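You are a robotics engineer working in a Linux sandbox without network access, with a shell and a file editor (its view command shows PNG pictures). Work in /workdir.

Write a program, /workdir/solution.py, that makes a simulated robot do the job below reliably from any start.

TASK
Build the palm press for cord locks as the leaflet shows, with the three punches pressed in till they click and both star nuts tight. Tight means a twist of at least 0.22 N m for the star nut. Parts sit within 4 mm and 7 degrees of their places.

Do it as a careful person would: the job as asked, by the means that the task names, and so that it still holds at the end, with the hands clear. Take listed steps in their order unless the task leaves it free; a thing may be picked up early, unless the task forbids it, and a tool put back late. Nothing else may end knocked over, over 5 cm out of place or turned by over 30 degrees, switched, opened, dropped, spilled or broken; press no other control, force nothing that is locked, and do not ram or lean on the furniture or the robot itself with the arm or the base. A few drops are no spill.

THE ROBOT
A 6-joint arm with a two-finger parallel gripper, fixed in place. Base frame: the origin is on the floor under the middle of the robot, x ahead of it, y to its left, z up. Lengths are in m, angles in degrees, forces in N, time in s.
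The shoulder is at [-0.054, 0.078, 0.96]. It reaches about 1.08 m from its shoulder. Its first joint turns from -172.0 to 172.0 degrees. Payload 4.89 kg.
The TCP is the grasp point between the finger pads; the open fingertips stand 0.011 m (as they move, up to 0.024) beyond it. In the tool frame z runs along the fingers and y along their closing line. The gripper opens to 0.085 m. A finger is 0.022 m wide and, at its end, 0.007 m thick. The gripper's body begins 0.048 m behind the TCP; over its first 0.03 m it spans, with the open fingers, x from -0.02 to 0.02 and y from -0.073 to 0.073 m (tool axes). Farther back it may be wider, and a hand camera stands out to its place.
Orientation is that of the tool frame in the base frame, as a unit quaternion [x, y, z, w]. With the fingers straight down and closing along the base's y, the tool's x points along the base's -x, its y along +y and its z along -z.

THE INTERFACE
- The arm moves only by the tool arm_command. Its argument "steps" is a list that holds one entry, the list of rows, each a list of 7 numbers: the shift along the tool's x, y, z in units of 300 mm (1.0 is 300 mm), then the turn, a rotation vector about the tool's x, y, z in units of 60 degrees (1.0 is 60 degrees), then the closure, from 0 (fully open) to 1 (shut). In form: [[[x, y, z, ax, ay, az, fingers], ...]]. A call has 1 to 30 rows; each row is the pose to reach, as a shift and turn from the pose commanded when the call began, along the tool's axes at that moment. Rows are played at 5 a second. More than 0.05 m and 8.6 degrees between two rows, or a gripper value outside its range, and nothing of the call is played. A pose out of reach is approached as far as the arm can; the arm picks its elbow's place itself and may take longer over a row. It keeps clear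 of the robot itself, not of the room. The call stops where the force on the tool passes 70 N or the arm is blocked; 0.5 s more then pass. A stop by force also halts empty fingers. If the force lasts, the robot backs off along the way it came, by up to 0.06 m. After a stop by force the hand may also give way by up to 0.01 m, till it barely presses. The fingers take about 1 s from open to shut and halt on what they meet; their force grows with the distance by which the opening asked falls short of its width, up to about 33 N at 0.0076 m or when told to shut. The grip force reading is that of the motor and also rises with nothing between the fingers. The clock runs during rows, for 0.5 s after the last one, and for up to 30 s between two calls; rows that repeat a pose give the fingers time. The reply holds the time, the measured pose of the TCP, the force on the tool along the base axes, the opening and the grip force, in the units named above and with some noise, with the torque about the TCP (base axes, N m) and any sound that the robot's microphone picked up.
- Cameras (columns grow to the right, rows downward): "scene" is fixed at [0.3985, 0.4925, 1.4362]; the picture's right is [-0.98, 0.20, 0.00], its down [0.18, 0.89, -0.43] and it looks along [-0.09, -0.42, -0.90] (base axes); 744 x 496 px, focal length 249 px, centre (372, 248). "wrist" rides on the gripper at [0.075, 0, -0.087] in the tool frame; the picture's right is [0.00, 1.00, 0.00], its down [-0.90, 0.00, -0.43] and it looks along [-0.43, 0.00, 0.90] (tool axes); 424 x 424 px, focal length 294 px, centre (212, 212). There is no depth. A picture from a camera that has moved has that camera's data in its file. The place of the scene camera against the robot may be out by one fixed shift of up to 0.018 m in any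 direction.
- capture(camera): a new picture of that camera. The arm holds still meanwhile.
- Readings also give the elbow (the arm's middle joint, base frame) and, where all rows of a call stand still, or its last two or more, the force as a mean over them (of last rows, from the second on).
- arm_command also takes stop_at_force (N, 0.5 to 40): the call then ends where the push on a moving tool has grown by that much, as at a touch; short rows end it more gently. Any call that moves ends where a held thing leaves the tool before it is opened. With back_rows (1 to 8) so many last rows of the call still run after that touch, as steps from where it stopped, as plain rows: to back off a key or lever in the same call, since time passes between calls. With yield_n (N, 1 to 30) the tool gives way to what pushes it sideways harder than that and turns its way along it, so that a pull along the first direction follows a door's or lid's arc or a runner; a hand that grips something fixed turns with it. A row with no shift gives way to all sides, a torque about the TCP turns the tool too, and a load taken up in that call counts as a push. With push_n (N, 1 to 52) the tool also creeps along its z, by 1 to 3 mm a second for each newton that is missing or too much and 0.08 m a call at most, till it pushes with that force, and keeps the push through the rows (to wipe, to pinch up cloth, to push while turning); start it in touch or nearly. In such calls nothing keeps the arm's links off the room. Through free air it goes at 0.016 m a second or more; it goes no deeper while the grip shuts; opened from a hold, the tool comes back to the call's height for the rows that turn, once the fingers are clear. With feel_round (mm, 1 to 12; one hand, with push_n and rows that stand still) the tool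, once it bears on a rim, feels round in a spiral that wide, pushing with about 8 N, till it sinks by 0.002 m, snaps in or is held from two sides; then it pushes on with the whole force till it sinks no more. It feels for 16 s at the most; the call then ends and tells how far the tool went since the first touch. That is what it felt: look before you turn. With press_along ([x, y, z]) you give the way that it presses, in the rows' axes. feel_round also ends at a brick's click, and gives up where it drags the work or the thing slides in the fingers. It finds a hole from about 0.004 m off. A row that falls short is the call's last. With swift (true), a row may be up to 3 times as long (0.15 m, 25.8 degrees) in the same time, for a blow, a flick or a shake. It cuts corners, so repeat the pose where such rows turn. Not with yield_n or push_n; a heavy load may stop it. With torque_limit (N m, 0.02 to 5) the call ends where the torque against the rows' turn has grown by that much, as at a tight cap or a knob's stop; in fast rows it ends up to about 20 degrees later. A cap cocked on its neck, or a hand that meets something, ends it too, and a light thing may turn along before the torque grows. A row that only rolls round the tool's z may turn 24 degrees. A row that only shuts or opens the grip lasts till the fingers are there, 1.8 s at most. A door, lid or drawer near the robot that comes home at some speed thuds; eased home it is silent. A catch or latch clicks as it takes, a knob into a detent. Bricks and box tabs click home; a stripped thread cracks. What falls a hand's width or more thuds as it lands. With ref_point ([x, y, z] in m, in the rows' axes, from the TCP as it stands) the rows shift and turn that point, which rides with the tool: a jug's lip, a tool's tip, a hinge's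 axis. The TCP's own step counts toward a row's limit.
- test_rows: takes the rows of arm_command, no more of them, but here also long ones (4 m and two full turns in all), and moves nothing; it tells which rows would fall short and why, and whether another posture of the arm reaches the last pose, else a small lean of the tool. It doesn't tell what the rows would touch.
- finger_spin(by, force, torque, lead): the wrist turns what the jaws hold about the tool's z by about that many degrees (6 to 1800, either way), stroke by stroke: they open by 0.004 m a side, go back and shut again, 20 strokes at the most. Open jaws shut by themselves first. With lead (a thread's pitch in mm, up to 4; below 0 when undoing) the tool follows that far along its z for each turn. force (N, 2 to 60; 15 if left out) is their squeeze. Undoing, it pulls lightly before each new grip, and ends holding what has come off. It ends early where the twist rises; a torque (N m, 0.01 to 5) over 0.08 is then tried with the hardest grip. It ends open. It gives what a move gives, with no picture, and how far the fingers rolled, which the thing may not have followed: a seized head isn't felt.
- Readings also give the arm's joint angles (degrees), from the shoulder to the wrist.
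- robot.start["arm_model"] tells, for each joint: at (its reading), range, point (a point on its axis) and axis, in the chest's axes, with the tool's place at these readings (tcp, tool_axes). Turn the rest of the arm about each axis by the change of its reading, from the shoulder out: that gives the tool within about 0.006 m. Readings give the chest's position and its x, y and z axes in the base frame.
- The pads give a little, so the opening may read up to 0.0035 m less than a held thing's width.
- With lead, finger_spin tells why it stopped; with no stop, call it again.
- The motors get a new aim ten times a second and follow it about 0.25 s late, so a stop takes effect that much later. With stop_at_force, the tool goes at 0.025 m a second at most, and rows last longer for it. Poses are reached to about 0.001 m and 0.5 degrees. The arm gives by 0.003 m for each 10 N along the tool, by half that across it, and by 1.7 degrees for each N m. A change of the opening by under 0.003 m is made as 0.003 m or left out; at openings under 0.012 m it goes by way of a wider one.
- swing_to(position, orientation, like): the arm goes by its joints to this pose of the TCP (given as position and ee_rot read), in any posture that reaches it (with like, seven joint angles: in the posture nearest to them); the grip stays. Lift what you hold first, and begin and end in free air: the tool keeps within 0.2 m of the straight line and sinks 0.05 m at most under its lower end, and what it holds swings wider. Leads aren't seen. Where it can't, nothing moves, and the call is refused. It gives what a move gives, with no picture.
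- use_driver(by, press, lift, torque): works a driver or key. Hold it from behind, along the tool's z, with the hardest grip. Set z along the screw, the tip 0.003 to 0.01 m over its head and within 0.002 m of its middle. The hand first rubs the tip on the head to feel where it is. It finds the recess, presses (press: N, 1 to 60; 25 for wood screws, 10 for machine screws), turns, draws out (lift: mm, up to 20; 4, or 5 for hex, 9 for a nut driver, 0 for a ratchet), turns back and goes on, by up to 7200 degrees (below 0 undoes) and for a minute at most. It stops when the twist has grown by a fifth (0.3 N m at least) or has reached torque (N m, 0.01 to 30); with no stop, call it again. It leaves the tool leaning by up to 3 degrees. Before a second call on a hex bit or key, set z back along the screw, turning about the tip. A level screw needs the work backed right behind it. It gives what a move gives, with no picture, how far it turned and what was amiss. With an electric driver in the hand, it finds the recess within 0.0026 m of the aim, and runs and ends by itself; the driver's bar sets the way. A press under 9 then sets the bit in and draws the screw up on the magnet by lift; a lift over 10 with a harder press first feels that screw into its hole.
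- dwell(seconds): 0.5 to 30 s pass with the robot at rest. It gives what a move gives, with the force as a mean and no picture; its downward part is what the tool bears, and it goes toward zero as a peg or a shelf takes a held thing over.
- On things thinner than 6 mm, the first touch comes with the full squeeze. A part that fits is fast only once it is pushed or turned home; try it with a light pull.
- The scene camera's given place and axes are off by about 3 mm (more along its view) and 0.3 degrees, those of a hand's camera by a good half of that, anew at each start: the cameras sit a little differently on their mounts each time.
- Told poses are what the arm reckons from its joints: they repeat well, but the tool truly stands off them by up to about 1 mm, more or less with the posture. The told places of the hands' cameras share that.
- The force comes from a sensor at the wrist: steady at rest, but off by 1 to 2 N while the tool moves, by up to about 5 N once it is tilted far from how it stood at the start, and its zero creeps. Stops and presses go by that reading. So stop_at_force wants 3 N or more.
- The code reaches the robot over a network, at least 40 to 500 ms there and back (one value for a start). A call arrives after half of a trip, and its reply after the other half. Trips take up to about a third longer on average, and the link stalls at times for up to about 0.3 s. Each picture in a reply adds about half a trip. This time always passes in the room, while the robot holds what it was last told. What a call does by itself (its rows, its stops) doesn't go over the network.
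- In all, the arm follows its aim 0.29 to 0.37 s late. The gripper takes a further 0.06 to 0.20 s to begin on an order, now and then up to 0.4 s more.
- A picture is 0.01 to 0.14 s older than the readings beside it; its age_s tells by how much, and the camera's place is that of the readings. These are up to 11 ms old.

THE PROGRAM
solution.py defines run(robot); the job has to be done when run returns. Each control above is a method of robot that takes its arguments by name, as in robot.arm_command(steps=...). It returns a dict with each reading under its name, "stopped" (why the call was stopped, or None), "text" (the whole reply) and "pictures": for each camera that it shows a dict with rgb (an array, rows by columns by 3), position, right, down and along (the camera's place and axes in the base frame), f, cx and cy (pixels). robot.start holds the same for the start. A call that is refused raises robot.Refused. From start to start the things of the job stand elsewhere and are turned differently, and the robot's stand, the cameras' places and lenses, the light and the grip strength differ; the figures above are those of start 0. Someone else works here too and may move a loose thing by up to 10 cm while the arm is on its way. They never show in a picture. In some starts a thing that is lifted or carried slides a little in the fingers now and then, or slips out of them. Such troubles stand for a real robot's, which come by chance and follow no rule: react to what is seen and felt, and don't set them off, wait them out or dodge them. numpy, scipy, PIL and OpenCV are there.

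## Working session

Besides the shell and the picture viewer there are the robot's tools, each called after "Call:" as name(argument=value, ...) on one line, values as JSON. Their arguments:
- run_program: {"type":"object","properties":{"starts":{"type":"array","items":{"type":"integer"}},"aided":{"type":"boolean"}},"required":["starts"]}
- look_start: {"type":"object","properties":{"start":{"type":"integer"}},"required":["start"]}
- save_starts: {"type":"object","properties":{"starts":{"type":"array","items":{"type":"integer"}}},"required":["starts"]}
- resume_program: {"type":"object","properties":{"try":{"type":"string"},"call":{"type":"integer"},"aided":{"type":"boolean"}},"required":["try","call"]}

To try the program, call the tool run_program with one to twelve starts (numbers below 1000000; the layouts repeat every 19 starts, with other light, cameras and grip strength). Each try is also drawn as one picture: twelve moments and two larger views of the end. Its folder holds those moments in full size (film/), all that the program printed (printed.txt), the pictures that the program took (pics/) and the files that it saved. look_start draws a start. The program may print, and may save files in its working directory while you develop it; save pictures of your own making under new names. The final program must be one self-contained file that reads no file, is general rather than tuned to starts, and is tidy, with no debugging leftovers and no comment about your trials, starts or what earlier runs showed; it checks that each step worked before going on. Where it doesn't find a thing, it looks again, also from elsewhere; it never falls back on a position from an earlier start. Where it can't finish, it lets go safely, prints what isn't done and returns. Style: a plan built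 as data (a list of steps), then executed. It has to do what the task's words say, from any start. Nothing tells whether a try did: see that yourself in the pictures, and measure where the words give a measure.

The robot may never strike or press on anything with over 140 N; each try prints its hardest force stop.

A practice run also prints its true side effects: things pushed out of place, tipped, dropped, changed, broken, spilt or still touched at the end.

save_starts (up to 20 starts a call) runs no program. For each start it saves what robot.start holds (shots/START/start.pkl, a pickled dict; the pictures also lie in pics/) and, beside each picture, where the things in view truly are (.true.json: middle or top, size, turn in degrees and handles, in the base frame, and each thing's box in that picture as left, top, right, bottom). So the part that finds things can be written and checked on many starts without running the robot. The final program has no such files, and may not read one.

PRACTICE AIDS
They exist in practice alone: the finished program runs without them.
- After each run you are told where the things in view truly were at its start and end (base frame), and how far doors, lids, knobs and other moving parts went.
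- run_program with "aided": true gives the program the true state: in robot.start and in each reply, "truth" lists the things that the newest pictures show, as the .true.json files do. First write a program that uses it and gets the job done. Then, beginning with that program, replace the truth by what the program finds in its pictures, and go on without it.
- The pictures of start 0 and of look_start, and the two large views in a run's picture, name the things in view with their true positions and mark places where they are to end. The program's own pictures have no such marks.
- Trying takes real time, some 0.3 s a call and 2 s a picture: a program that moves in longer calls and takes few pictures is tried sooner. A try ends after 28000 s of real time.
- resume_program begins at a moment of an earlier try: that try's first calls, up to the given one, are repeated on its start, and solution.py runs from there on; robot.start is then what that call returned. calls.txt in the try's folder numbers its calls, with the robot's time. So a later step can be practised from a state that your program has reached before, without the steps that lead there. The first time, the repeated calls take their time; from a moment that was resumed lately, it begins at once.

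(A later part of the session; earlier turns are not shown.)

```bash
cd /workdir && cat src/70_watch.py
```

```text
# ---------------------------------------------------------------- looking

# Where to look for the board: the bearing from the robot, and the hand's roll.
OVERVIEWS = ((20, -20), (20, 60), (8, 20), (45, 20), (30, -60), (70, 0))
# Where to look for the parts: along the board, away from the robot, and the hand's roll.
STATIONS = ((330, -70, 0), (110, -70, 80), (-110, -70, -80), (-330, -70, 0),
            (-330, 130, -30), (-110, 130, 30), (110, 130, -30), (330, 130, 30))
SURE_MERIT = .38
PRESS_STIFFNESS = np.diag([3, 3, 3, 4e5, 4e5, 1e4])
FIRMLY_HELD = np.diag([1, 1, 80, 1e5, 2e5, 3e4])
LOOSELY_HELD = np.diag([1, 1, 1, 1e5, 1e3, 3e4])


class Unfinished(Exception):
    """The job cannot go on."""


class Watcher:
    """Takes the pictures and keeps the scene true to them."""

    def __init__(self, arm):
        self.arm, self.camera = arm, Camera()
        self.lens = inverse(arm.tool) @ camera_pose(arm.reading['pictures']['wrist'])
        self.scene = self.planner = None
        self.surveys = 0

    def shoot(self):
        arm = self.arm
        picture = arm.robot.capture(camera='wrist')['pictures']['wrist']
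        return View(picture, camera_pose(picture) @ inverse(self.lens), arm.opening, self.camera)

    def go(self, goal, but=(), load=None):
        """Travels to a tool pose and comes to rest there. Tells why it was stopped, if it was."""
        arm = self.arm
        opening = max(arm.opening, FULL_OPENING * (1 - arm.closure))
        return arm.play([*self.planner.route(arm.aim, goal, opening, but, load), goal, goal])

    def look(self, target, distance, **wishes):
        """A list with the best view of a point, empty if there is none to be had."""
        goal = self.planner.viewpoint(target, distance, self.lens, self.arm.aim, self.arm.opening, **wishes)
        if goal is None:
            return []
        self.go(goal)
        return [self.shoot()]

    def look_around(self, target, distance, leans, but=()):
        """Views of a point from well apart, each leaning from the vertical by one of the level vectors."""
        views, eye = [], carry(self.arm.tool, self.lens[None, :3, 3])[0]
        for lean in sorted(leans, key=lambda lean: lean @ (target - eye)):
            views += self.look(target, distance, toward=Z + lean, apart=[view.eye - target for view in views], but=but)
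        return views

    def find_work(self):
        """Finds the board, learns how the camera sits, and finds the parts."""
        arm, views = self.arm, []
        for bearing, roll in OVERVIEWS:
            target = turn(Z, bearing) @ [720, 0, USUAL_TABLE]
            goal = aimed(turn(Z, bearing + roll) @ DOWN, self.lens, target, 600)
            arm.play([*arm.kinematics.sweep(arm.aim, goal, 44, 7.5), goal])
            views.append(self.shoot())
            self.scene = scene = find_board(views) if len(views) > 1 else None
            if scene:
                break
        else:
            raise Unfinished('the board with the press base is nowhere in sight')
        self.planner = Planner(scene, arm.kinematics)
        scene.carve(views)
        near = self.survey()
        calibrate([(thing.shape, thing.pose) for thing in scene.things()], near, self.camera.mount, (5, 4, 3, 2, 1.5, 1) * 3)
        scene.board.pose = levelled(scene.base.pose)
        views += near
        scene.carve(views)
        near += self.close_views(scene.base, .8 * scene.base.pose[:3, 1])
        self.take_stock(views, scene.centre, 520)
        calibrate([(thing.shape, thing.pose) for thing in scene.things() if thing.merit > .5], near, self.camera.mount)
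        scene.base.pose, scene.rack.pose, scene.board.pose = map(levelled, (scene.base.pose, scene.rack.pose, scene.base.pose))
        self.take_stock(views, scene.centre, 520)
        scene.carve(views)

    def survey(self):
        """Views that cover the board and its surroundings, each time from other directions."""
        centre, across = self.scene.centre, self.scene.board.pose[:3, 1]
        outward = across * np.sign(across @ (centre - self.arm.kinematics.origin))
        toward = Z + .45 * (self.surveys > 0) * turn(Z, 110 * self.surveys) @ outward
        self.surveys += 1
        return [view for along, away, roll in STATIONS for view in self.look(
            centre + along * np.cross(Z, outward) + away * outward, 360, toward=toward, facing=turn(Z, roll) @ -outward)]

    def take_stock(self, views, centre, span, heights=(20,)):
        """Checks the loose parts that the views show, and looks for those that are missing."""
        scene = self.scene
        for part in scene.loose():
            near = nearest_views(views, part.middle)
            if len(near) > 1 and np.linalg.norm(part.middle - centre) < 1.5 * span:
                self.update(part, near, LEAST_MERIT)
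        if scene.missing():
            find_parts(scene.missing(), views, scene, centre, span, heights)

    def update(self, part, views, least):
        """Fits a part anew, and forgets it if the views do not show it there."""
        fresh = refit(part, views, self.scene) if views else Thing(part.kind, part.pose, 0)
        part.pose, part.merit = fresh.pose, fresh.merit
        if part.merit < least:
            self.scene.parts.remove(part)
        return part.merit >= least

    def search(self, point):
        """Takes stock around a point."""
        point = np.r_[point[:2], self.scene.table + 20]
        views = self.look_around(point, 300, .4 * turn(Z, np.arange(3) * 120 + 70 * self.surveys) @ X)
        self.take_stock(views, point, 170, (20, 55, 90))

    def search_all(self):
        self.take_stock(self.survey(), self.scene.centre, 600, (20, 55, 90))

    def close_views(self, part, lean=None):
        """Two views of a part from opposite sides, at both its ends if it lies."""
        if lean is None:
            lying = abs(part.axis[2]) < .8 and part.kind not in BARS
            sideways = np.cross(Z, part.middle - self.arm.kinematics.origin)
            lean = .6 * unit(part.axis * [1, 1, 0] if lying else sideways)
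        return self.look_around(part.middle, 150 + 1.2 * part.shape.reach, (lean, -lean), [part])

    def examine(self, part):
        """Looks closely at a loose part. Tells whether it is there."""
        part.views = self.close_views(part)
        return self.update(part, part.views, SURE_MERIT)

    def confirm(self, part):
        """Takes a last look at a part from above it. Tells whether it still lies there."""
        view, screens = self.shoot(), self.scene.screens([part])
        poses = refine(part.shape, part.pose[None], [*part.views, view], (1.5, 1, 1), screens=screens)
        share, _, painted = judge(part.shape, poses, [view], screens=screens)
        part.pose, part.views = poses[0], []
        tilt = angle(part.axis, Z)
        for steady in (0, 180, *LYING_TILTS[part.kind]):
            if abs(tilt - steady) < 4.5 and part.kind not in BARS:
                part.pose = pose(turn(np.cross(Z, part.axis), steady - tilt) @ part.pose[:3, :3], part.middle)
        return share[0] * min(1, .25 + painted[0]) > .2

    def in_hand(self, part, grip, view):
        """The pose of the held part in the tool frame, as it is after any sliding."""
        axes = np.kron(np.eye(2), view.tool[:3, :3])
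        slides = np.array([pose(turn(Y, pitch), [x, 0, z]) for pitch in range(-60, 61, 10)
                           for x, z in itertools.product(range(-12, 13, 4), repeat=2)])
        pivot = pose(p=Z * (fingertip(self.arm.opening) - 6))
        best = -1, grip
        for guesses, stiffness, bonus in ((grip[None], FIRMLY_HELD, 1.3), (pivot @ slides @ inverse(pivot) @ grip, LOOSELY_HELD, 1)):
            poses = view.tool @ guesses
            for reaches, keep in (((3, 2), 10), ((1.5, 1, 1, 1), 1)):
                poses = refine(part.shape, poses, [view], reaches, axes @ stiffness @ axes.T, held=True)
                share, evidence, painted = judge(part.shape, poses, [view], held=True)
                order = np.argsort(-evidence * (.25 + painted))[:keep]
                poses, share, weight = poses[order], share[order], bonus * (evidence * (.25 + painted))[order]
            best = max(best, (weight[0], inverse(view.tool) @ poses[0]), key=lambda option: option[0])
            if share[0] > min(.6, .75 * part.merit):
                break
        return best[1]

    def locate(self, guide, views, but=()):
        """The pose of a piece of the press as these views have it, so that the arm's own error drops out."""
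        screens = [(thing.shape, thing.pose) for thing in self.scene.things([guide, *but])
                   if np.linalg.norm(thing.middle - self.scene.base.middle) < 220]
        return refine(guide.shape, guide.pose[None], views, (2.5, 2, 1.5, 1, 1), PRESS_STIFFNESS, screens=screens)[0]

    def follow_base(self, views, but):
        """Keeps up with the base, and with what is built on it, should it have been pushed."""
        base = self.scene.base
        seen = levelled(self.locate(base, views, but))
        seen[2, 3] = base.middle[2]
        motion = seen @ inverse(base.pose)
        for thing in (base, *(part for part in self.scene.parts if part.built)):
            thing.pose = motion @ thing.pose


def levelled(T):
    return pose(swing(T[:3, 2], Z) @ T[:3, :3], T[:3, 3])
```

```bash
cd /workdir && cat src/80_build.py; cat dev/log.py; cat dev/brief.sh; ls dev runs
```

```text
# ---------------------------------------------------------------- building

TIGHT, PITCH = .3, 1.25
TOUCH = 4
ATTEMPTS = 14
# Steps by which a part that bears on a rim feels for its hole: along the camera's line of sight, and across it.
PECKS = np.array(sorted(((.7 * i + .35 * (j % 2), .6 * j) for i in range(-5, 6) for j in range(-3, 4)),
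                        key=lambda step: np.hypot(step[0], 1.7 * step[1]))[:33])
GUIDES = {'punch': 'ram', 'rod': 'bridge'}


class Builder:
    """Carries out the steps of the plan."""

    def __init__(self, robot):
        self.arm = Arm(robot)
        self.watcher = Watcher(self.arm)
        self.held = self.grip = self.width = None
        self.clicks_before, self.tight = 0, False

    @property
    def scene(self):
        return self.watcher.scene

    @property
    def planner(self):
        return self.watcher.planner

    def survey(self):
        self.watcher.find_work()

    def home(self, kind, at, views=(), but=()):
        """Where a part belongs: over its place on the base, or in its hole in the ram or the bridge."""
        base = self.scene.base
        guide = next((part for part in self.scene.parts if part.built and part.kind == GUIDES.get(kind)), base)
        frame = self.watcher.locate(guide, views, but) if views else guide.pose
        along = frame[:3, 0] * np.sign(frame[:3, 0] @ base.pose[:3, 0])
        height = frame[2, 3] - guide.middle[2] + base.middle[2] + SEATS[kind].home - SHAPES[kind].bottom
        level = unit(along * [1, 1, 0])
        on_axis = frame[:3, 3] + along * at + frame[:3, 2] * (guide is base) * SEATS[kind].rims[-1]
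        return pose(np.c_[level, np.cross(Z, level), Z], [*on_axis[:2], height])

    def fit(self, kind, at):
        """Brings a part of a kind to its place in the press, over as many moves as that takes."""
        self.clicks_before, self.tight, part = self.arm.clicks, False, None
        for _ in range(ATTEMPTS):
            part = part if part in self.scene.parts else self.choose(kind)
            if part is None:
                self.watcher.search_all()
            elif not self.watcher.examine(part):
                self.watcher.search(part.middle)
            elif np.linalg.norm(part.middle - self.home(kind, at)[:3, 3]) < 5 and self.settle(part, at):
                return
            elif not (move := self.planner.plan(part, self.home(kind, at))):
                self.make_room(part)
                part = None
            elif not self.pick(part, move):
                self.watcher.search(part.middle)
            elif not move.berth.entry:
                self.put_down(move.berth)
            elif self.put_in(at) and self.settle(part, at):
                return
        raise Unfinished(f'no {kind} could be brought to its place')

    def choose(self, kind):
        """The loose part of a kind that lies in the way on the base, or else is surest to be there and has most room."""
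        def promise(part):
            room = nearest(self.scene.things([part]), part.skin).mean()
            on_base = (abs(carry(inverse(self.scene.base.pose), part.middle[None])[0, :2]) < SHAPES['base'].slab[:2]).all()
            return 40 * on_base + room + 30 * min(part.merit, .5) - 10 * len(part.misses)
        return max(self.scene.loose(kind), key=promise, default=None)

    def make_room(self, part):
        """Sets aside the loose part that lies nearest to one that cannot be gripped."""
        part.misses.append(np.eye(4))
        others = [other for other in self.scene.loose() if other is not part]
        other = min(others, key=lambda other: other.distance(part.skin, 70).min() + 15 * len(other.misses), default=None)
        if other and other.distance(part.skin, 70).min() < 60 and self.watcher.examine(other):
            other.misses.append(np.eye(4))
            berth = self.planner.rest(other, abs(other.axis[2]) < .5)
            move = berth and self.planner.move(other, berth, holds(other.kind), 40)
            if move and self.pick(other, move):
                self.put_down(berth)

    def pick(self, part, move):
        """Grips a part and lifts it. Tells whether it is in the hand."""
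        arm, hold = self.arm, inverse(part.pose) @ move.tool
        arm.set_opening(move.opening)
        part.misses.append(move.tool)
        if self.watcher.go(backed(move.tool, HOVER)) or not self.watcher.confirm(part):
            return False
        if self.grasp(part, move, part.pose @ hold):
            rises = np.arange(24, 150, 6)
            clear = nearest(self.scene.things([part]), part.skin + Z * rises[:, None, None]).min(1) > 3
            if not arm.line(shifted(arm.aim, Z * rises[clear.argmax()]), 4, stop_at_force=15):
                part.misses.clear()
                return True
            self.let_go(part.pose)
        return False

    def grasp(self, part, move, tool):
        """Comes down on a part and shuts the fingers. Backs off unless they then hold something of the right width."""
        arm = self.arm
        arm.set_opening(move.opening)
        if gaps(arm.aim, backed(tool, HOVER))[0] > 8:
            self.watcher.go(backed(tool, HOVER))
        arm.play([backed(tool, rise) for rise in (*np.arange(HOVER, 6, -4), 6, 4, 2, 0, 0)], stop_at_force=TOUCH + 1)
        if gaps(arm.tool, tool)[0] < 2:
            arm.open_to(0)
            if abs(arm.opening - move.hold.width) < 3.5:
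                self.held, self.grip, self.width = part, inverse(tool) @ part.pose, move.hold.width
                return True
            arm.open_to(move.opening)
        arm.line(backed(arm.aim, HOVER), 10)
        return False

    def dropped(self):
        """Whether the part has slipped out. If so, it is looked for."""
        arm, part = self.arm, self.held
        if arm.reading['stopped']:
            arm.play([arm.aim] * 2)
        if arm.opening > self.width / 3:
            return False
        self.held = None
        self.scene.parts.remove(part)
        arm.line(shifted(arm.aim, Z * 20), 10)
        arm.open_to(self.width + 8)
        self.watcher.search((arm.tool @ self.grip)[:3, 3])
        return True

    def hover(self, berth):
        """Carries the held part over a berth and looks at how it is held. Gives its place, its rise and the views."""
        part = self.held
        for _ in range(3):
            _, place, rise = self.planner.leave(part, self.grip, self.width, berth, 60)
            if place is None:
                break
            load = carry(self.grip, part.shape.skin[::4])
            inward = place[:3, 1] * np.sign(place[:3, 1] @ (self.arm.kinematics.origin - place[:3, 3]))
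            views, before = [], self.grip
            for aside in (inward * 50, 0) if part.kind in BARS and berth.entry else (0,):
                stopped = self.watcher.go(shifted(place, aside + Z * (berth.entry + 17)) @ inverse(before), [part], load)
                if self.dropped():
                    return None
                views.append(self.watcher.shoot())
            self.grip = self.watcher.in_hand(part, before, views[-1])
            part.pose = views[-1].tool @ self.grip
            distance, degrees = gaps(before, self.grip)
            if not stopped and distance < 3 and degrees < 5:
                return place, rise, views

    def let_go(self, resting):
        """Opens the fingers and draws them off the part, which then rests at the given pose."""
        arm = self.arm
        self.held.pose, self.held = resting, None
        arm.open_to(self.width + 8)
        arm.line(backed(arm.aim, HOVER), 8)

    def put_down(self, *berths):
        """Sets the held part on the ground, at the first of the berths that it can reach."""
        for berth in filter(None, berths):
            if self.held and (found := self.hover(berth)):
                place, rise, _ = found
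                heights = [12, 8, 5, *np.arange(3, rise - 2, -1)]
                self.arm.play([shifted(place, Z * h) @ inverse(self.grip) for h in heights], stop_at_force=TOUCH)
                if not self.dropped():
                    self.let_go(place)
        if self.held:
            self.set_aside()

    def set_aside(self):
        """Lowers the held part onto free ground, whichever way it is held."""
        arm, part = self.arm, self.held
        spot = next((point for _, point in self.planner.free_spots(part, 1)), part.middle)
        tool = pose(swing(arm.aim[:3, 2], -Z) @ arm.aim[:3, :3], spot)
        load = carry(self.grip, part.shape.skin[::4])
        tool = shifted(tool, Z * max(load[:, 2].max(), fingertip(self.width)))
        self.watcher.go(shifted(tool, Z * 20), [part], load)
        if not self.dropped():
            arm.line(shifted(tool, -Z * 5), 2, stop_at_force=TOUCH)
            self.let_go(arm.tool @ self.grip)

    def put_in(self, at):
        """Takes the held part to the press and lets go of it there. Tells whether it went in."""
        part, kind, tried = self.held, self.held.kind, []
        for _ in range(3):
            usual = self.home(kind, at)
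            found = self.hover(self.planner.seat(kind, usual))
            if not found or any(gaps(self.grip, grip)[0] < .7 for grip in tried):
                break
            place, rise, views = found
            tried.append(self.grip)
            if self.lower(self.home(kind, at, views) @ inverse(usual) @ place, rise):
                if kind == 'nut':
                    self.spin()
                self.let_go(place)
                return True
            if not self.held:
                return False
        if self.held:
            self.put_down(*(self.planner.rest(part, lying) for lying in (kind in TOP_HEAVY, kind not in BARS)))
        return False

    def lower(self, place, rise):
        """Lowers the held part past its rims, feeling for the hole where it bears on one. Tells whether it is caught."""
        arm, kind = self.arm, self.held.kind
        seat, underside = SEATS[kind], Z[None] * SHAPES[kind].bottom
        rims, lowest = np.array([*seat.rims, seat.home]), seat.home + rise - 1
        floor = carry(place, underside)[0, 2] - seat.home
        across = unit(arm.aim[:3, 1] * [1, 1, 0])

        def height():
            return carry(arm.tool @ self.grip, underside)[0, 2] - floor

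        for count, peck in enumerate(PECKS @ [np.cross(across, Z), across]):
            twisted = place @ pose(turn(Z, (0, .35, -.35)[count % 3] * (kind in BARS)))
            heights = [min(height() + 2.2, rims[0] + 10)]
            while heights[-1] > lowest:
                heights.append(max(lowest, heights[-1] - np.clip(abs(heights[-1] - rims).min() - 1.5, .8, 4.5)))
            tools = [shifted(twisted, peck + Z * (h - seat.home)) @ inverse(self.grip) for h in heights]
            lifted = [shifted(arm.aim, Z * 2.2), tools[0]] if count else []
            arm.play([*lifted, *tools], stop_at_force=TOUCH)
            if self.dropped():
                return False
            if height() < seat.caught:
                return True
        arm.line(shifted(arm.aim, Z * (rims[0] + 16 - height())), 4, stop_at_force=15)
        return False

    def inspect(self, part, at):
        """Looks for a part along its way into the press. Gives how far it is from its place, if it is there at all."""
        seat, home = SEATS[part.kind], self.home(part.kind, at)
        part.pose = home
        views = self.watcher.close_views(part, .8 * self.scene.base.pose[:3, 1])
        self.watcher.follow_base(views, [part])
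        home, fits = self.home(part.kind, at, views, [part]), []
        for rise in np.arange(0, seat.rims[0] - seat.home + 15, 28):
            part.pose = shifted(home, Z * rise)
            fits.append(refit(part, views, self.scene))
            if fits[-1].merit > SURE_MERIT:
                break
        best = max(fits, key=lambda fit: fit.merit)
        part.pose, part.merit = self.home(part.kind, at) @ inverse(home) @ best.pose, best.merit
        if part.merit > LEAST_MERIT and np.linalg.norm((best.middle - home[:3, 3])[:2]) < 3.6 and angle(part.axis, Z) < 7:
            return best.middle[2] - home[2, 3]

    def settle(self, part, at):
        """Checks that a part sits in its place, and helps a bush or a nut the rest of the way."""
        for _ in range(4):
            rise = self.inspect(part, at)
            if rise is not None and abs(rise) < SEATS[part.kind].slack and (part.kind != 'nut' or self.tight):
                part.pose, part.built = levelled(part.pose), True
                return True
            if rise is None or part.kind not in ('bush', 'nut') or rise > 14:
                return False
            if part.kind == 'bush':
                self.centre_ram()
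            elif self.grasp_in_place(part, at):
                if self.tight:
                    self.arm.note(self.arm.robot.finger_spin(by=-360, force=15, lead=-PITCH))
                self.spin()
                self.let_go(part.pose)
        return False

    def grasp_in_place(self, part, at):
        move = self.planner.move(part, self.planner.seat(part.kind, self.home(part.kind, at)), seat_holds(part.kind), 30)
        return move and self.grasp(part, move, move.tool)

    def centre_ram(self):
        """Moves the ram about on its springs, so that a bush that stands on it drops into its hole."""
        ram = next(part for part in self.scene.parts if part.kind == 'ram')
        if self.inspect(ram, 0) is not None and self.grasp_in_place(ram, 0):
            home = self.home('ram', 0)
            home = home @ pose(turn(Z, 180 * (home[:3, 0] @ ram.pose[:3, 0] < 0)), Z * (ram.middle[2] - home[2, 3]))
            rounds = np.linspace(0, 3, 40)
            spiral = pose(p=turn(Z, 360 * rounds) @ X * rounds[:, None] * .5)
            self.arm.play(home @ [np.eye(4), *spiral, np.eye(4), np.eye(4)] @ inverse(self.grip), stop_at_force=TOUCH + 2)
            self.let_go(home)

    def spin(self):
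        """Turns the nut between the fingers down its stud, till it has twice in a row withstood the twist."""
        stops = []
        while len(stops) < 8 and stops[-2:] != [True, True]:
            stopped = self.arm.note(self.arm.robot.finger_spin(by=1800, force=15, torque=TIGHT, lead=PITCH))
            stops.append('torque' in (stopped or ''))
            if stopped and not stops[-1]:
                break
        self.tight = stops[-2:] == [True, True]

    def press(self, at):
        """Pushes a punch down with the shut fingertips, harder and harder till it clicks."""
        arm = self.arm
        punch = min((part for part in self.scene.parts if part.built and part.kind == 'punch'),
                    key=lambda part: np.linalg.norm(part.middle - self.home('punch', at)[:3, 3]))
        tools = pose(turn(Z, np.arange(0, 360, 15)) @ DOWN, punch.middle + Z * (punch.shape.top + fingertip(0)))
        cost = self.planner.strain(tools) + self.planner.crowding(shifted(tools, -Z * 5), 0, [punch])
        tool = tools[(cost + gaps(tools, arm.aim)[1] / 200).argmin()]
        for _ in range(3):
            if arm.clicks > self.clicks_before:
                return
            arm.set_opening(0)
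            self.watcher.go(shifted(tool, Z * 15))
            arm.line(shifted(tool, -Z * 4), 1.5, stop_at_force=TOUCH)
            for force in (20, 32, 43, 52):
                if arm.clicks == self.clicks_before:
                    arm.play([arm.aim] * 10, push_n=force)
            arm.line(shifted(tool, Z * 35), 6, 2)
        if arm.clicks == self.clicks_before:
            raise Unfinished('a punch does not click')

    def stand_clear(self):
        """Puts down whatever is held and lifts the hand well away from the work."""
        if self.held:
            self.set_aside()
        if self.scene:
            self.watcher.go(self.planner.raised(self.arm.aim, self.scene.table + 300))


PLAN = [
    ('find the base and the parts', Builder.survey),
    *[('put a nest cup into its pocket', Builder.fit, 'cup', at) for at in (0, -NEST, NEST)],
    *[('put a stop collar onto its post', Builder.fit, 'collar', at) for at in (-POST, POST)],
    *[('put a die spring onto its post', Builder.fit, 'spring', at) for at in (-POST, POST)],
    ('lay the ram onto the springs', Builder.fit, 'ram', 0),
    *[('put a guide bush into the ram', Builder.fit, 'bush', at) for at in (-POST, POST)],
    *[step for at in (0, -NEST, NEST) for step in (('put a punch into the ram', Builder.fit, 'punch', at),
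                                                   ('press that punch till it clicks', Builder.press, at))],
    ('lay the bridge onto the posts', Builder.fit, 'bridge', 0),
    *[('screw a star nut tight', Builder.fit, 'nut', at) for at in (-POST, POST)],
    ('put the push rod through the bridge', Builder.fit, 'rod', 0),
]


def run(robot):
    builder, steps = Builder(robot), list(PLAN)
    try:
        while steps:
            _, action, *details = steps[0]
            action(builder, *details)
            steps.pop(0)
        print('The press is built.')
    except (Unfinished, robot.Refused) as reason:
        print(f'Stopped: {reason}. Not done: ' + '; '.join(step[0] for step in steps))
    builder.stand_clear()


# ---- dev logging
import time as _t, pickle as _pk, os as _os
np.set_printoptions(suppress=True,precision=1,linewidth=200)
_S={'calls':0,'t0':_t.time(),'b':None,'pics':0}
_F=open('log.txt','w')
def L(*a): print(f"[{_S['calls']}]",*a,file=_F,flush=True)
def _f(p): return f'{p.kind} {p.middle} t{angle(p.axis,Z):.0f} m{p.merit:.2f}'
def _wrap(cls,name,after=None,before=None):
    old=getattr(cls,name)
    def new(self,*a,**k):
        c=before(self,*a,**k) if before else None
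        r=old(self,*a,**k)
        if after: after(self,r,c,*a,**k)
        return r
    setattr(cls,name,new); return new
def _note(s,r,c,reading,aim=None):
    _S['calls']+=1; t=[l for l in reading['text'].split('\n') if l.startswith('heard')]
    if t: L('   ',t)
    _S['last']=_S.get('last',[])[-4:]+[(s.tool,s.force,reading['stopped'])]
    if reading['stopped'] and 'as much as was asked' not in reading['stopped'] and 'torque asked' not in reading['stopped']: L('    STOP',reading['stopped'][:150],s.tool[:3,3],s.force)
_wrap(Arm,'note',_note); _S['calls']=-1
_D=open('fits.pkl','wb')
def D(*a): _pk.dump(a,_D); _D.flush()
def _shoot(s,r,c): _S['calls']+=1; r.call=_S['calls']; _S['pics']+=1; D('view',r.call,r.tool,s.arm.opening,s.camera.mount)
_wrap(Watcher,'shoot',_shoot)
def _stock(s,r,c,views,centre,span,*a): L('stock',span,len(s.scene.parts),'missing',s.scene.missing(),[_f(p) for p in s.scene.loose() if p.merit<.42])
_wrap(Watcher,'take_stock',_stock)
_wrap(Watcher,'find_work',lambda s,r,c:L('base',s.scene.base.middle,'mount',s.camera.mount[:3,3],np.degrees(Rotation.from_matrix(s.camera.mount[:3,:3]).as_rotvec()).round(2).tolist(),f'{_t.process_time():.0f}s'))
_wrap(Watcher,'examine',lambda s,r,c,p:L(' examine',_f(p),'moved',f'{np.linalg.norm(p.middle-c):.1f}','' if r else 'GONE',[v.call for v in p.views]),lambda s,p:p.middle.copy())
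_wrap(Watcher,'confirm',lambda s,r,c,p:D('confirm',p.kind,p.pose,[_S['calls']]) or L(' confirm',p.middle-c,_S['j'],_tr(p.kind,p.pose),'' if r else 'GONE'),lambda s,p:p.middle.copy())
_r=refit
def refit(p,views,scene):
    r=_r(p,views,scene); D('refit',p.kind,r.pose,[v.call for v in views],r.merit); return r
_j=judge
def judge(*a,**k):
    r=_j(*a,**k); i=r[1].argmax(); _S['j']=f's{r[0][i]:.2f} p{r[2][i]:.2f}'; _S.setdefault('js',[]).append(_S['j']); return r
def _ih(s,r,c,p,g,v): D('held',p.kind,v.tool@r,[v.call],v.tool@g); L(' in hand',r[:3,3]-g[:3,3],np.degrees(Rotation.from_matrix(r[:3,:3]@g[:3,:3].T).as_rotvec()),_S['js'][1::2],f'w{s.arm.opening:.1f}',_tr(p.kind,v.tool@r))
_wrap(Watcher,'in_hand',_ih,lambda *a:_S.update(js=[]))
_wrap(Watcher,'locate',lambda s,r,c,g,v,*a:D('locate',g.kind,r,[w.call for w in v]) or L('  locate',g.kind,r[:3,3]-g.middle,np.degrees(Rotation.from_matrix(r[:3,:3]@g.pose[:3,:3].T).as_rotvec()).round(2).tolist()))
_wrap(Planner,'plan',lambda s,m,c,p,h:L(' plan',m and f'{"seat" if m.berth.entry else "park"} c{m.cost:.0f} lean {angle(m.tool[:3,2],-Z):.0f} w{m.hold.width}+{m.opening-m.hold.width:.0f} {_t.process_time()-c:.0f}s'),lambda *a:_t.process_time())
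_wrap(Builder,'pick',lambda s,r,c,p,m:L(' pick',r,f'w{s.arm.opening:.1f}'))
_wrap(Builder,'dropped',lambda s,r,c:r and L(' DROPPED'),lambda s:_S.setdefault('hits',[]).append((s.arm.tool@s.grip)[2,3]))
_wrap(Builder,'set_aside',None,lambda s:L(' SET ASIDE'))
_wrap(Builder,'make_room',None,lambda s,p:L(' MAKE ROOM'))
def _low(s,r,c,place,rise): L(' lower',r,f'rise {rise:.0f} calls {_S["calls"]-c} lean {angle(s.arm.tool[:3,2],-Z):.0f}','end',((s.arm.tool@s.grip)[:3,3]-place[:3,3]),'F',s.arm.force,'hits',[round(float(z-place[2,3]),1) for z in _S['hits'][:10]])
_wrap(Builder,'lower',_low,lambda *a:_S.update(hits=[]) or _S['calls'])
_wrap(Builder,'inspect',lambda s,r,c,p,at:L(' home' if r is not None and abs(r)<SEATS[p.kind].slack else ' NOT HOME',_f(p),'off',p.middle-s.home(p.kind,at)[:3,3],f'{angle(p.pose[:3,0],s.scene.base.pose[:3,0]):.1f}' if p.kind in BARS else ''))
_wrap(Builder,'centre_ram',None,lambda s:L(' CENTRE RAM'))
_wrap(Arm,'open_to',lambda s,r,c,w:_S.update(shut=s.opening) if w==0 else None)
_wrap(Builder,'grasp',lambda s,r,c,p,m,t:r or L(' grasp False',_S['shut'],[(T[:3,3]-t[:3,3],F,(w or '')[:60]) for T,F,w in _S['last'][-2:-1]]),lambda *a:_S.update(shut=None))
_wrap(Builder,'spin',lambda s,r,c:L(' spin',s.tight,s.arm.reading.get('fingers rolled'),f'{s.arm.tool[2,3]-c:.1f}'),lambda s:s.arm.tool[2,3])
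def _step(s,*a):
    L('STEP',*a,f'cpu {_t.process_time():.0f}s wall {_t.time()-_S["t0"]:.0f}s pics {_S["pics"]}')
    if s.scene: _pk.dump(dict(parts=[(p.kind,p.pose,p.merit,p.built) for p in s.scene.parts],board=s.scene.board.pose,base=s.scene.base.pose,rack=s.scene.rack.pose,mount=s.watcher.camera.mount,hues=s.watcher.camera.hues_seen.astype(np.float32),lens=s.watcher.lens,step=_S.setdefault('step',0)),open(f'state{_S["calls"]:04d}.pkl','wb'))
    if s.scene and not _os.path.exists('maps.pkl'): _pk.dump((s.scene.on_table,s.scene.bulky,s.scene.clutter.astype(np.float16)),open('maps.pkl','wb'))
    _S['step']=_S.get('step',0)+1
_new={getattr(Builder,n):_wrap(Builder,n,None,_step) for n in ('survey','fit','press')}
PLAN[:]=[(t,_new.get(a,a),*d) for t,a,*d in PLAN]
_NAME={'nest cup':'cup','stop collar':'collar','die spring':'spring','guide bush':'bush','punch':'punch','star nut':'nut','red ram bar':'ram','blue bridge':'bridge','push rod':'rod','press base':'base'}
def _tr(kind,T):
    c=[t for t in _S.get('truth') or [] if _NAME.get(t['name'])==kind]
    if not c: return ''
    t=min(c,key=lambda t:np.linalg.norm(1000*np.array(t['centre'])-T[:3,3])); return f"ERR{T[:3,3]-1000*np.array(t['centre'])} t{angle(T[:3,2],Z):.0f}/{t['tilt']}"
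class _Proxy:
    def __init__(s,robot): s._r=robot; s.start=robot.start
    def __getattr__(s,n): return getattr(s._r,n)
    def capture(s,**k): r=s._r.capture(**k); _S['truth']=r.get('truth'); return r
_RESUME=None
def _restore(robot):
    import glob
    d=glob.glob(f'/workdir/runs/{_RESUME[0]}')[0]; st=_pk.load(open(f'{d}/state{_RESUME[1]:04d}.pkl','rb'))
    start=_pk.load(open(d+'/start.pkl' if _os.path.exists(d+'/start.pkl') else f'/workdir/shots/{d.split("start")[-1]}/start.pkl','rb'))
    _pk.dump(start,open('start.pkl','wb')); robot.start={**start,**robot.dwell(seconds=.5),'pictures':start['pictures']}
    def restore(b):
        w=b.watcher; w.lens=st['lens']; w.camera.mount=st['mount']; w.camera.hues_seen=st['hues'].astype(float); w.surveys=1
        w.scene=sc=Scene(Thing('board',st['board']),Thing('rack',st['rack'],built=True),Thing('base',st['base'],built=True)); sc.parts=[Thing(*p) for p in st['parts']]
        sc.on_table,sc.bulky,c=_pk.load(open(d+'/maps.pkl','rb')); sc.clutter=c.astype(np.float32); w.planner=Planner(sc,b.arm.kinematics); b.arm.set_opening(b.arm.opening)
        _S['calls']=_RESUME[1]+1; _S['step']=st['step']
    PLAN[:]=[('restore',restore)]+PLAN[st['step']:][:_RESUME[2]]
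_run=run
def run(robot):
    import traceback
    robot=_Proxy(robot)
    if _RESUME: _restore(robot)
    else: _pk.dump({**robot.start,'pictures':{k:{a:b for a,b in v.items() if a!='rgb'} for k,v in robot.start['pictures'].items()}},open('start.pkl','wb'))
    try: _run(robot)
    except Exception: L(traceback.format_exc()); print(traceback.format_exc()[-600:])
    L('END',f'cpu {_t.process_time():.0f}s wall {_t.time()-_S["t0"]:.0f}s pics {_S["pics"]}')
#!/bin/bash
# brief.sh RUNDIR-prefix : the unusual lines of a log
for d in /workdir/runs/$1*; do echo "== $(basename $d)"; python3 - $d/log.txt <<'P'
import sys,re
out=[]; step=''
for l in open(sys.argv[1]):
    l=l.rstrip(); m=re.match(r'\[(\d+)\] STEP (\S* ?\S*) ',l)
    if m: step=f'[{m[1]}] {m[2]}'; continue
    odd=re.search(r'GONE|CENTRE|False|NOT HOME|DROP|ASIDE|ROOM|STOP|None|Traceback|Error|END|thud|crack|File',l) or ('stock' in l and ("missing {}" not in l or '520' not in l))
    m=re.search(r'lower True.*calls (\d+)',l); odd=odd or (m and int(m[1])>7)
    m=re.search(r'(examine|home).* m(\d\.\d+)',l); odd=odd or (m and float(m[2])<.42)
    if odd: out.append((step+' | ' if step else '    ')+re.sub(r' +',' ',l)[:170]); step=''
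print('\n'.join(out[:int(__import__('os').environ.get('N',22))]+(['   ...',out[-1]] if len(out)>int(__import__('os').environ.get('N',22)) else [])))
P
done
dev:
b2.py
b3.py
b4.py
bench.py
brief.sh
cal1.py
collect1.py
colour.pkl
colour.py
dbg.py
dbg2.py
door.py
door2.py
door3.py
fit22.pkl
fit29.pkl
fit31.pkl
fit33.pkl
gmm.py
k0.py
lab19.pkl
lab20.pkl
lab21.pkl
lab22.pkl
lab23.pkl
lab24.pkl
lab25.pkl
lab26.pkl
lab27.pkl
lab28.pkl
lab29.pkl
lab30.pkl
lab31.pkl
lab32.pkl
lab33.pkl
lab34.pkl
lab35.pkl
lab36.pkl
lab37.pkl
label.py
labmask.py
lay.py
lib.py
lib0.py
log.py
measure.py
o1.txt
o2.txt
only.py
recal.py
resid.py
resid2.py
rig.py
scene19.pkl
scene20.pkl
scene21.pkl
scene22.pkl
scene23.pkl
scene24.pkl
scene25.pkl
scene26.pkl
scene27.pkl
scene28.pkl
scene29.pkl
scene30.pkl
scene31.pkl
scene32.pkl
scene33.pkl
scene34.pkl
scene35.pkl
scene36.pkl
scene37.pkl
see.py
t1.py
t2.py
t3.py
t4.py
tfind.py
tin.py
tplan.py
truth0.pkl
truth1.pkl
truth10.pkl
truth12.pkl
truth14.pkl
truth15.pkl
truth16.pkl
truth17.pkl
truth2.pkl
truth3.pkl
truth4.pkl
truth5.pkl
truth6.pkl
truth7.pkl
truth9.pkl
u.py
why.py
why2.py

runs:
002_start1
003_start10
004_start10
005_start10
006_start19
006_start20
007_start19
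007_start20
008_start21
008_start22
008_start23
008_start24
008_start25
008_start26
008_start27
008_start28
008_start29
009_start30
009_start31
009_start32
009_start33
009_start34
009_start35
009_start36
009_start37
010_start15
011_start15
012_start15
013_start15
014_start15
015_start15
016_start15
016_start5
017_start5
018_start39
018_start43
018_start47
018_start50
018_start52
019_start57
019_start58
019_start59
019_start60
019_start61
019_start63
019_start64
019_start67
019_start69
019_start71
019_start73
019_start74
```

```bash
cd /workdir; N=40 dev/brief.sh 019_start58; N=40 dev/brief.sh 019_start59; grep -n -B6 -A8 "SET ASIDE" runs/019_start58/log.txt | cut -c1-190
```

```text
== 019_start58
[64] cup 40 | [68] examine cup [1007.8 249.4 732.2] t92 m0.00 moved 22.5 GONE [66, 68]
    [74] stock 170 17 missing {} ['punch [908.1 339.4 759. ] t88 m0.37']
[142] spring -78 | [169] home spring [779. 223.3 795.7] t4 m0.40 off [-2. 1.9 0.3]
[169] spring 78 | [179] grasp False None [(array([0.9, 0. , 5.8]), array([ 1. , -0.6, 1.2]), '')]
    [179] pick False w33.6
    [186] stock 170 17 missing {} ['punch [908.1 339.4 759. ] t88 m0.37']
    [208] home spring [782.9 377.6 796.1] t1 m0.37 off [1.8 0.1 0.6]
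[275] punch 0 | [279] examine punch [963.6 338.4 748.1] t69 m0.39 moved 2.7 [277, 279]
    [284] SET ASIDE
    [359] SET ASIDE
[524] rod 0 | [529] examine rod [763.4 32.3 795.8] t35 m0.00 moved 16.3 GONE [526, 529]
    [535] stock 170 17 missing {} []
    [555] END cpu 135s wall 2794s pics 159
== 019_start59
[124] spring -78 | [144] home spring [631.8 222.5 796.8] t1 m0.37 off [2. 0.5 1.3]
[144] spring 78 | [166] home spring [630.7 376.5 796.1] t1 m0.26 off [ 0.8 -1.2 0.7]
[207] bush 78 | [216] SET ASIDE
    [230] SET ASIDE
[451] rod 0 | [472] END cpu 128s wall 2452s pics 134
123-[275]  home bush [781.6 377.3 825.6] t2 m0.55 off [ 0.5 -0.3  0.1] 
124-[275] STEP punch 0 cpu 80s wall 1086s pics 85
125-[279]  examine punch [963.6 338.4 748.1] t69 m0.39 moved 2.7  [277, 279]
126-[279]  plan park c12 lean 21 w20+10 1s
127-[281]  confirm [-0.2 -0.1  0. ] s0.52 p0.63 ERR[ 2.4 -0.7 -0.9] t70/78 
128-[284]  pick True w20.8
129:[284]  SET ASIDE
130-[292]  examine punch [745.   61.1 758.4] t82 m0.54 moved 6.4  [290, 292]
131-[292]  plan park c16 lean 39 w20+10 4s
132-[295]  confirm [ 0.2  0.2 -0. ] s0.62 p0.55 ERR[ 0.2 -0.7  0.4] t78/78 
133-[298]  pick True w20.8
134-[301]  in hand [ 0.5 -0.4 -0.1] [ 0.1 -0.1  0.3] ['s0.72 p0.57'] w20.8 ERR[ 1.3 -0.9  0.1] t78/78
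135-[308]  examine punch [762.6  59.  758.3] t80 m0.59 moved 1.8  [306, 308]
136-[308]  plan park c18 lean 40 w20+10 4s
137-[311]  confirm [-0.1 -0.1 -0. ] s0.76 p0.58 ERR[ 0.6 -0.   0.3] t78/78 
--
148-[344]  pick True w20.8
149-[346]  in hand [ 1.3 -0.5 -0. ] [ 0.  -0.   0.1] ['s0.76 p0.57'] w20.8 ERR[1.2 0.7 0.4] t78/77
150-[353]  examine punch [764.5  56.2 759. ] t75 m0.57 moved 4.9  [351, 353]
151-[353]  plan park c16 lean 31 w20+10 3s
152-[356]  confirm [ 0.1  0.1 -0.3] s0.61 p0.53 ERR[ 0.5 -0.7  0.7] t78/78 
153-[359]  pick True w20.8
154:[359]  SET ASIDE
155-[367]  examine punch [768.9  74.2 758.5] t79 m0.54 moved 7.8  [365, 367]
156-[367]  plan park c12 lean 11 w20+10 2s
157-[370]  confirm [-0.  -0.  -0.1] s0.72 p0.59 ERR[ 0.9 -0.8  0.4] t78/78 
158-[373]  pick True w20.8
159-[375]  in hand [ 0.5 -0.6  0. ] [ 0.   0.1 -0.3] ['s0.72 p0.64'] w20.8 ERR[ 1.5 -0.2  0.5] t78/78
160-[382]  examine punch [682.2 498.4 757.5] t76 m0.47 moved 1.5  [380, 382]
161-[382]  plan seat c3 lean 38 w20+10 1s
162-[384]  confirm [-0.5  0.2  0.2] s0.75 p0.53 ERR[ 0.8  0.5 -0.3] t78/78 
```

```bash
cd /workdir && cat dev/tin.py dev/tplan.py dev/lib.py dev/see.py dev/b4.py dev/bench.py
```

```text
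"""re-run in_hand on logged first hover views"""
from see import *
from types import SimpleNamespace as NS
for run in sys.argv[1:]:
    R=Run(run); last=None; out=[]
    for r in R.rec:
        if r[0]=="refit": mer=r[4]
        if r[0]=="confirm": last=r
        if r[0]=='held' and last is not None:
            v=R.view(r[3][0]); g=inverse(v.tool)@r[4]; c=last[2]; k=r[1]
            if angle(c[:3,2],Z)<4.5 and k not in BARS: g=pose(swing(g[:3,2],R.V[last[3][0]][2][:3,:3].T@Z)@g[:3,:3],g[:3,3])
            w=NS(arm=NS(opening=R.V[v.call][3])); e=Watcher.in_hand(w,Thing(k,c,mer),g,v); sh=judge(SHAPES[k],(v.tool@e)[None],[v],held=True)[0][0]
            A=np.kron(np.eye(2),v.tool[:3,:3]); f=(v.tool@e)[None]
            for i in range(3): f=refine(SHAPES[k],f,[v],(1.5,1,1,1),A@LOOSELY_HELD@A.T,held=True)
            f=inverse(v.tool)@f[0]; pit=lambda a:np.degrees(Rotation.from_matrix(a[:3,:3]@g[:3,:3].T).as_rotvec()[1])
            out.append(f'{k}{v.call} {(e-g)[[0,2],3].round(1).tolist()} {pit(e):.0f} s{sh:.2f} free {(f-g)[2,3]:.1f} {pit(f):.0f}'); last=None
    print(' | '.join(out[:18]))
from lib import *
st=pickle.load(open('../shots/3/start.pkl','rb'))
AT={'cup':(0,-40,40),'collar':(-78,78),'spring':(-78,78),'ram':(0,),'bush':(-78,78),'punch':(0,-40,40),'bridge':(0,),'nut':(-78,78),'rod':(0,)}
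for s in map(int,sys.argv[1:]):
    sc=pickle.load(open(f'scene{s}.pkl','rb')); sc.parts=[Thing(p.kind,p.pose,p.merit) for p in sc.parts]; lab,_=pickle.load(open(f'lab{s}.pkl','rb')); pl=Planner(sc,Kinematics(st)); out=[]; t0=time.time()
    for k,T in lab[2:]:
        p=min((p for p in sc.parts if p.kind==k),key=lambda p:np.linalg.norm(p.middle-T[:3,3])); p.pose=T
    for p in sc.parts:
        g=sc.distance(carry(p.pose,np.r_[p.shape.skin,p.shape.creases]),[p]).min(); p.pose=shifted(p.pose,-Z*g*(abs(g)<3))
    for k,ats in AT.items():
        for at in ats:
            p=[p for p in sc.parts if p.kind==k and not p.built][0]; home=sc.base.pose@pose(p=[at,0,SEATS[k].home-SHAPES[k].bottom]); txt=f'{k}{angle(p.axis,Z):.0f}'; note=False
            for n in range(4):
                t=time.time(); m=pl.plan(p,home)
                if m is None: txt+=' NONE'; note=True; break
                c,place,rise=pl.leave(p,inverse(m.hold.tool),m.hold.width,m.berth); seat=m.berth.entry>0
                txt+=f' {"S" if seat else "P%.0f"%angle(place[:3,2],Z)} c{m.cost:.0f} l{angle(m.tool[:3,2],-Z):.0f}/{angle((place@m.hold.tool)[:3,2],-Z):.0f}'+(f' r{rise:.0f}' if s==99 else '')+(' narrow' if m.opening-m.hold.width<6 else '')+(f' {time.time()-t:.0f}s' if time.time()-t>4 else ''); p.pose=place
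                note|=m.cost>7 or not seat or s==99
                if seat: break
            p.pose=home; p.built=True
            if note: out.append(txt)
    print(s%19,f'{time.time()-t0:.0f}s','; '.join(out),flush=True)
import glob, pickle, json, sys, time, os
for _f in sorted(glob.glob('/workdir/src/*.py')): exec(compile(open(_f).read(),_f,'exec'))
sys.path.insert(0,'/workdir/dev')
from u import load, sheet
np.set_printoptions(suppress=True,precision=2,linewidth=170)
NAME={'nest cup':'cup','stop collar':'collar','die spring':'spring','guide bush':'bush','punch':'punch','star nut':'nut','red ram bar':'ram','blue bridge':'bridge','push rod':'rod','press base':'base'}
BASE={0:(680,300),1:(780,300),2:(630,300),3:(730,200),4:(630,250),5:(680,250),6:(680,300),7:(730,200),8:(680,300),9:(630,250),10:(630,250),11:(580,300),12:(680,250),13:(730,300),14:(730,300),15:(580,250),16:(730,200),17:(630,300),18:(730,250)}
def dataset(s,mount=None):
    d=sorted(glob.glob(f'/workdir/runs/00[7-9]_start{s}'))[-1]; log=pickle.load(open(d+'/log.pkl','rb'))
    f=[x for x in sorted(glob.glob(d+'/pics/*wrist.png')) if '/000_' not in x]; truth={}; views=[]; cam=Camera(); cam.mount=mount=np.eye(4) if mount is None else mount
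    for l,x in zip(log,f):
        r=l['reading']; views.append(View(load(x),pose(Rotation.from_quat(r['ee_rot']).as_matrix(),np.array(r['position'])*1000),r['opening']*1000,cam))
        for t in l['truth']: truth[(t['name'],tuple(t['centre']))]=t
    return views,list(truth.values()),mount
def overlay(v,things,P=None,h=40,s=320,held=False):
    u0,v0=v.project(np.array(P,float)) if P is not None else (212,212); k=s/(2*h)
    im=cv2.warpAffine(255*(v.image/255)**(1/.7),np.array([[1/k,0,u0-h],[0,1/k,v0-h]]),(s,s),flags=cv2.INTER_CUBIC|cv2.WARP_INVERSE_MAP).clip(0,255).astype(np.uint8)
    for kd,T in things:
        g=Sighting(SHAPES[kd],T[None],v,held=held)
        for a in (v.project(carry(T,g.points[0][g.shown[0]]))-[u0-h,v0-h])*k:
            if abs(a).max()<2000: cv2.circle(im,(int(a[0]*4),int(a[1]*4)),3,(255,0,255),-1,16,2)
    return im

PAL=np.array([(200,160,110),(40,90,70),(120,140,170),(255,255,255),(255,230,0),(0,255,0),(255,130,0),(0,0,0),(255,0,255),(255,0,0),(0,60,255)],np.uint8)
def plain(v): return (255*(v.image/255)**(1/.7)).clip(0,255).astype(np.uint8)
def painted(v): return PAL[v.paint.argmax(0)]//(2-v.past_hand[...,None])
"""see.py RUN call[:kindfilter] ... -> view/a.png : crops with the fitted outlines"""
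from lib import *
def records(run):
    out=[]
    with open(glob.glob(f'/workdir/runs/{run}*')[0]+'/fits.pkl','rb') as f:
        try:
            while True: out.append(pickle.load(f))
        except EOFError: return out
def rundir(run): return glob.glob(f'/workdir/runs/{run}*')[0]
class Run:
    def __init__(s,run):
        s.d=rundir(run); s.rec=records(run); s.cam=Camera(); s.V={r[1]:r for r in s.rec if r[0]=='view'}; s.cam.mount=list(s.V.values())[-1][4]
        st=sorted(glob.glob(s.d+'/state*.pkl'))
        if st: s.cam.hues_seen=pickle.load(open(st[-1],'rb'))['hues'].astype(float)
    def view(s,call):
        f=sorted(glob.glob(f'{s.d}/pics/*_wrist.png'),key=lambda x:int(os.path.basename(x).split('_')[0]))[-len(s.V):][list(s.V).index(call)]
        v=View(load(f),s.V[call][2],s.V[call][3],s.cam); v.call=call; return v
    def scene(s,call):
        st=pickle.load(open([f for f in sorted(glob.glob(s.d+'/state*.pkl')) if int(f[-8:-4])<=call][-1],'rb'))
        sc=Scene(Thing('board',st['board']),Thing('rack',st['rack'],built=True),Thing('base',st['base'],built=True)); sc.parts=[Thing(*p) for p in st['parts']]
        sc.on_table,sc.bulky,sc.clutter=pickle.load(open(s.d+'/maps.pkl','rb')); sc.clutter=sc.clutter.astype(np.float32); return sc
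if __name__=='__main__':
    R=Run(sys.argv[1]); ims=[]
    for a in sys.argv[2:]:
        call,*mode=a.split(':'); call=int(call); v=R.view(call); recs=[r for r in R.rec if r[0]!='view' and call in r[3]]
        if mode==['p']: ims.append(cv2.resize(painted(v),(400,400))); continue
        if mode==['r']: ims.append(cv2.resize(plain(v),(400,400))); continue
        small=[r for r in recs if r[0]!='locate']
        if mode or not small: im=overlay(v,[(r[1],r[2]) for r in recs],None,212,400,True)
        else:
            r=small[-1]; P=r[2][:3,3]; im=overlay(v,[(r[1],r[2]) for r in recs],P,min(212,v.f*(SHAPES[r[1]].reach+14)/np.linalg.norm(P-v.eye)),400,True)
        ims.append(cv2.putText(im,a,(5,15),0,.5,(255,255,0),1))
    sheet(ims,min(len(ims),3),'/workdir/view/a.png')
from bench import *
C=[c for c in cases(['spring']) if '73' not in c[0]]; P=[]
for d in sorted(glob.glob('/workdir/runs/01[89]*')):
    R=Run(os.path.basename(d)); seen=set()
    for r in R.rec:
        if r[0]=='refit' and r[1]=='spring' and len(r[3])==2 and tuple(r[3]) not in seen and len(seen)<2 and 790<r[2][2,3]<803:
            seen.add(tuple(r[3])); sc=R.scene(r[3][0]); at=78*np.sign(carry(inverse(sc.base.pose),r[2][None,:3,3])[0,0]); h=sc.base.pose@pose(p=[at,0,47.2])
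            sc.parts=[p for p in sc.parts if p.kind!='spring' or np.linalg.norm(p.middle-h[:3,3])>12]; P.append((d[-8:],'spring',h,[R.view(c) for c in r[3]],sc,('spring',h[:3,3],0)))
old=Shape._creases
for mode in ('bore','plain'):
    sh=SHAPES['spring']=Shape('green',[drum(12.5,-16.2,16.2,'green')],[(0,8.5,-16.2,16.2)])
    if mode=='plain':
        k=np.hypot(*sh.creases.T[:2])>10; sh.creases,sh.crease_steps=sh.creases[k],sh.crease_steps[k]
    for S in (C,P):
        res=[]
        for name,k,T,views,sc,t in S:
            p=refit(Thing(k,T),views,sc); res.append((*(p.middle-t[1]),angle(p.axis,Z)-min(t[2],180-t[2]),p.merit))
        q=np.array(res); print(mode,len(q),'xy',np.hypot(*q.T[:2]).mean().round(2),np.hypot(*q.T[:2]).max().round(1),'z',q[:,2].mean().round(2),q[:,2].std().round(2),'tilt',abs(q[:,3]).mean().round(1),abs(q[:,3]).max().round(1),'merit',q[:,4].mean().round(2),q[:,4].min().round(2))
"""bench.py [kinds] : refit on logged close views against the layouts' true start poses"""
from see import *
def layout_truth(s):
    f=f'/workdir/dev/truth{s%19}.pkl'
    if not os.path.exists(f):
        d=sorted(glob.glob(f'/workdir/runs/00[7-9]_start{19+s%19}'))[-1]; tr={}
        for l in pickle.load(open(d+'/log.pkl','rb')):
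            for t in l['truth']: tr[(t['name'],tuple(t['centre']))]=t
        pickle.dump([(NAME[t['name']],1000*np.array(t['centre']),t['tilt']) for t in tr.values() if t['name'] in NAME],open(f,'wb'))
    return pickle.load(open(f,'rb'))
def cases(kinds=None,runs=('016','018','019','02')):
    for d in sorted(sum((glob.glob(f'/workdir/runs/{r}*') for r in runs),[])):
        if not os.path.exists(d+'/maps.pkl') or not glob.glob(d+'/pics/*wrist.png'): continue
        R=Run(os.path.basename(d)); T=layout_truth(int(d.split('start')[1])); seen=set()
        for r in R.rec:
            if r[0]=='refit' and len(r[3])==2 and (not kinds or r[1] in kinds) and tuple(r[3]) not in seen and r[4]>.05:
                seen.add(tuple(r[3])); t=min((t for t in T if t[0]==r[1]),key=lambda t:np.linalg.norm(t[1]-r[2][:3,3]))
                if np.linalg.norm(t[1]-r[2][:3,3])<7 and 0<r[3][1]-r[3][0]<5 and min(r[3])>=min(int(f[-8:-4]) for f in glob.glob(d+'/state*.pkl')):
                    sc=R.scene(r[3][0]); sc.parts=[p for p in sc.parts if np.linalg.norm(p.middle-t[1])>12]
                    yield d[14:].replace('start',''),r[1],r[2],[R.view(c) for c in r[3]],sc,t
if __name__=='__main__':
    res={}
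    for name,k,T,views,sc,t in cases(sys.argv[1:]):
        t0=time.process_time(); p=refit(Thing(k,T),views,sc); e=p.middle-t[1]; tilt=angle(p.axis,Z); tt=min(t[2],180-t[2]) if k in REVERSIBLE else t[2]
        res.setdefault(k,[]).append((*e,tilt-tt,p.merit,time.process_time()-t0))
        if np.linalg.norm(e)>2.6 or abs(tilt-tt)>5 or p.merit<.42: print(name,k,[v.call for v in views],e.round(1),f't{tilt:.0f}/{tt} m{p.merit:.2f}')
    for k,r in res.items():
        r=np.array(r); print(k,len(r),'xy',np.hypot(r[:,0],r[:,1]).mean().round(2),'z',r[:,2].mean().round(2),r[:,2].std().round(2),'tilt',np.median(abs(r[:,3])).round(1),'merit',r[:,4].mean().round(2),r[:,4].min().round(2),'s',r[:,5].mean().round(2))
```

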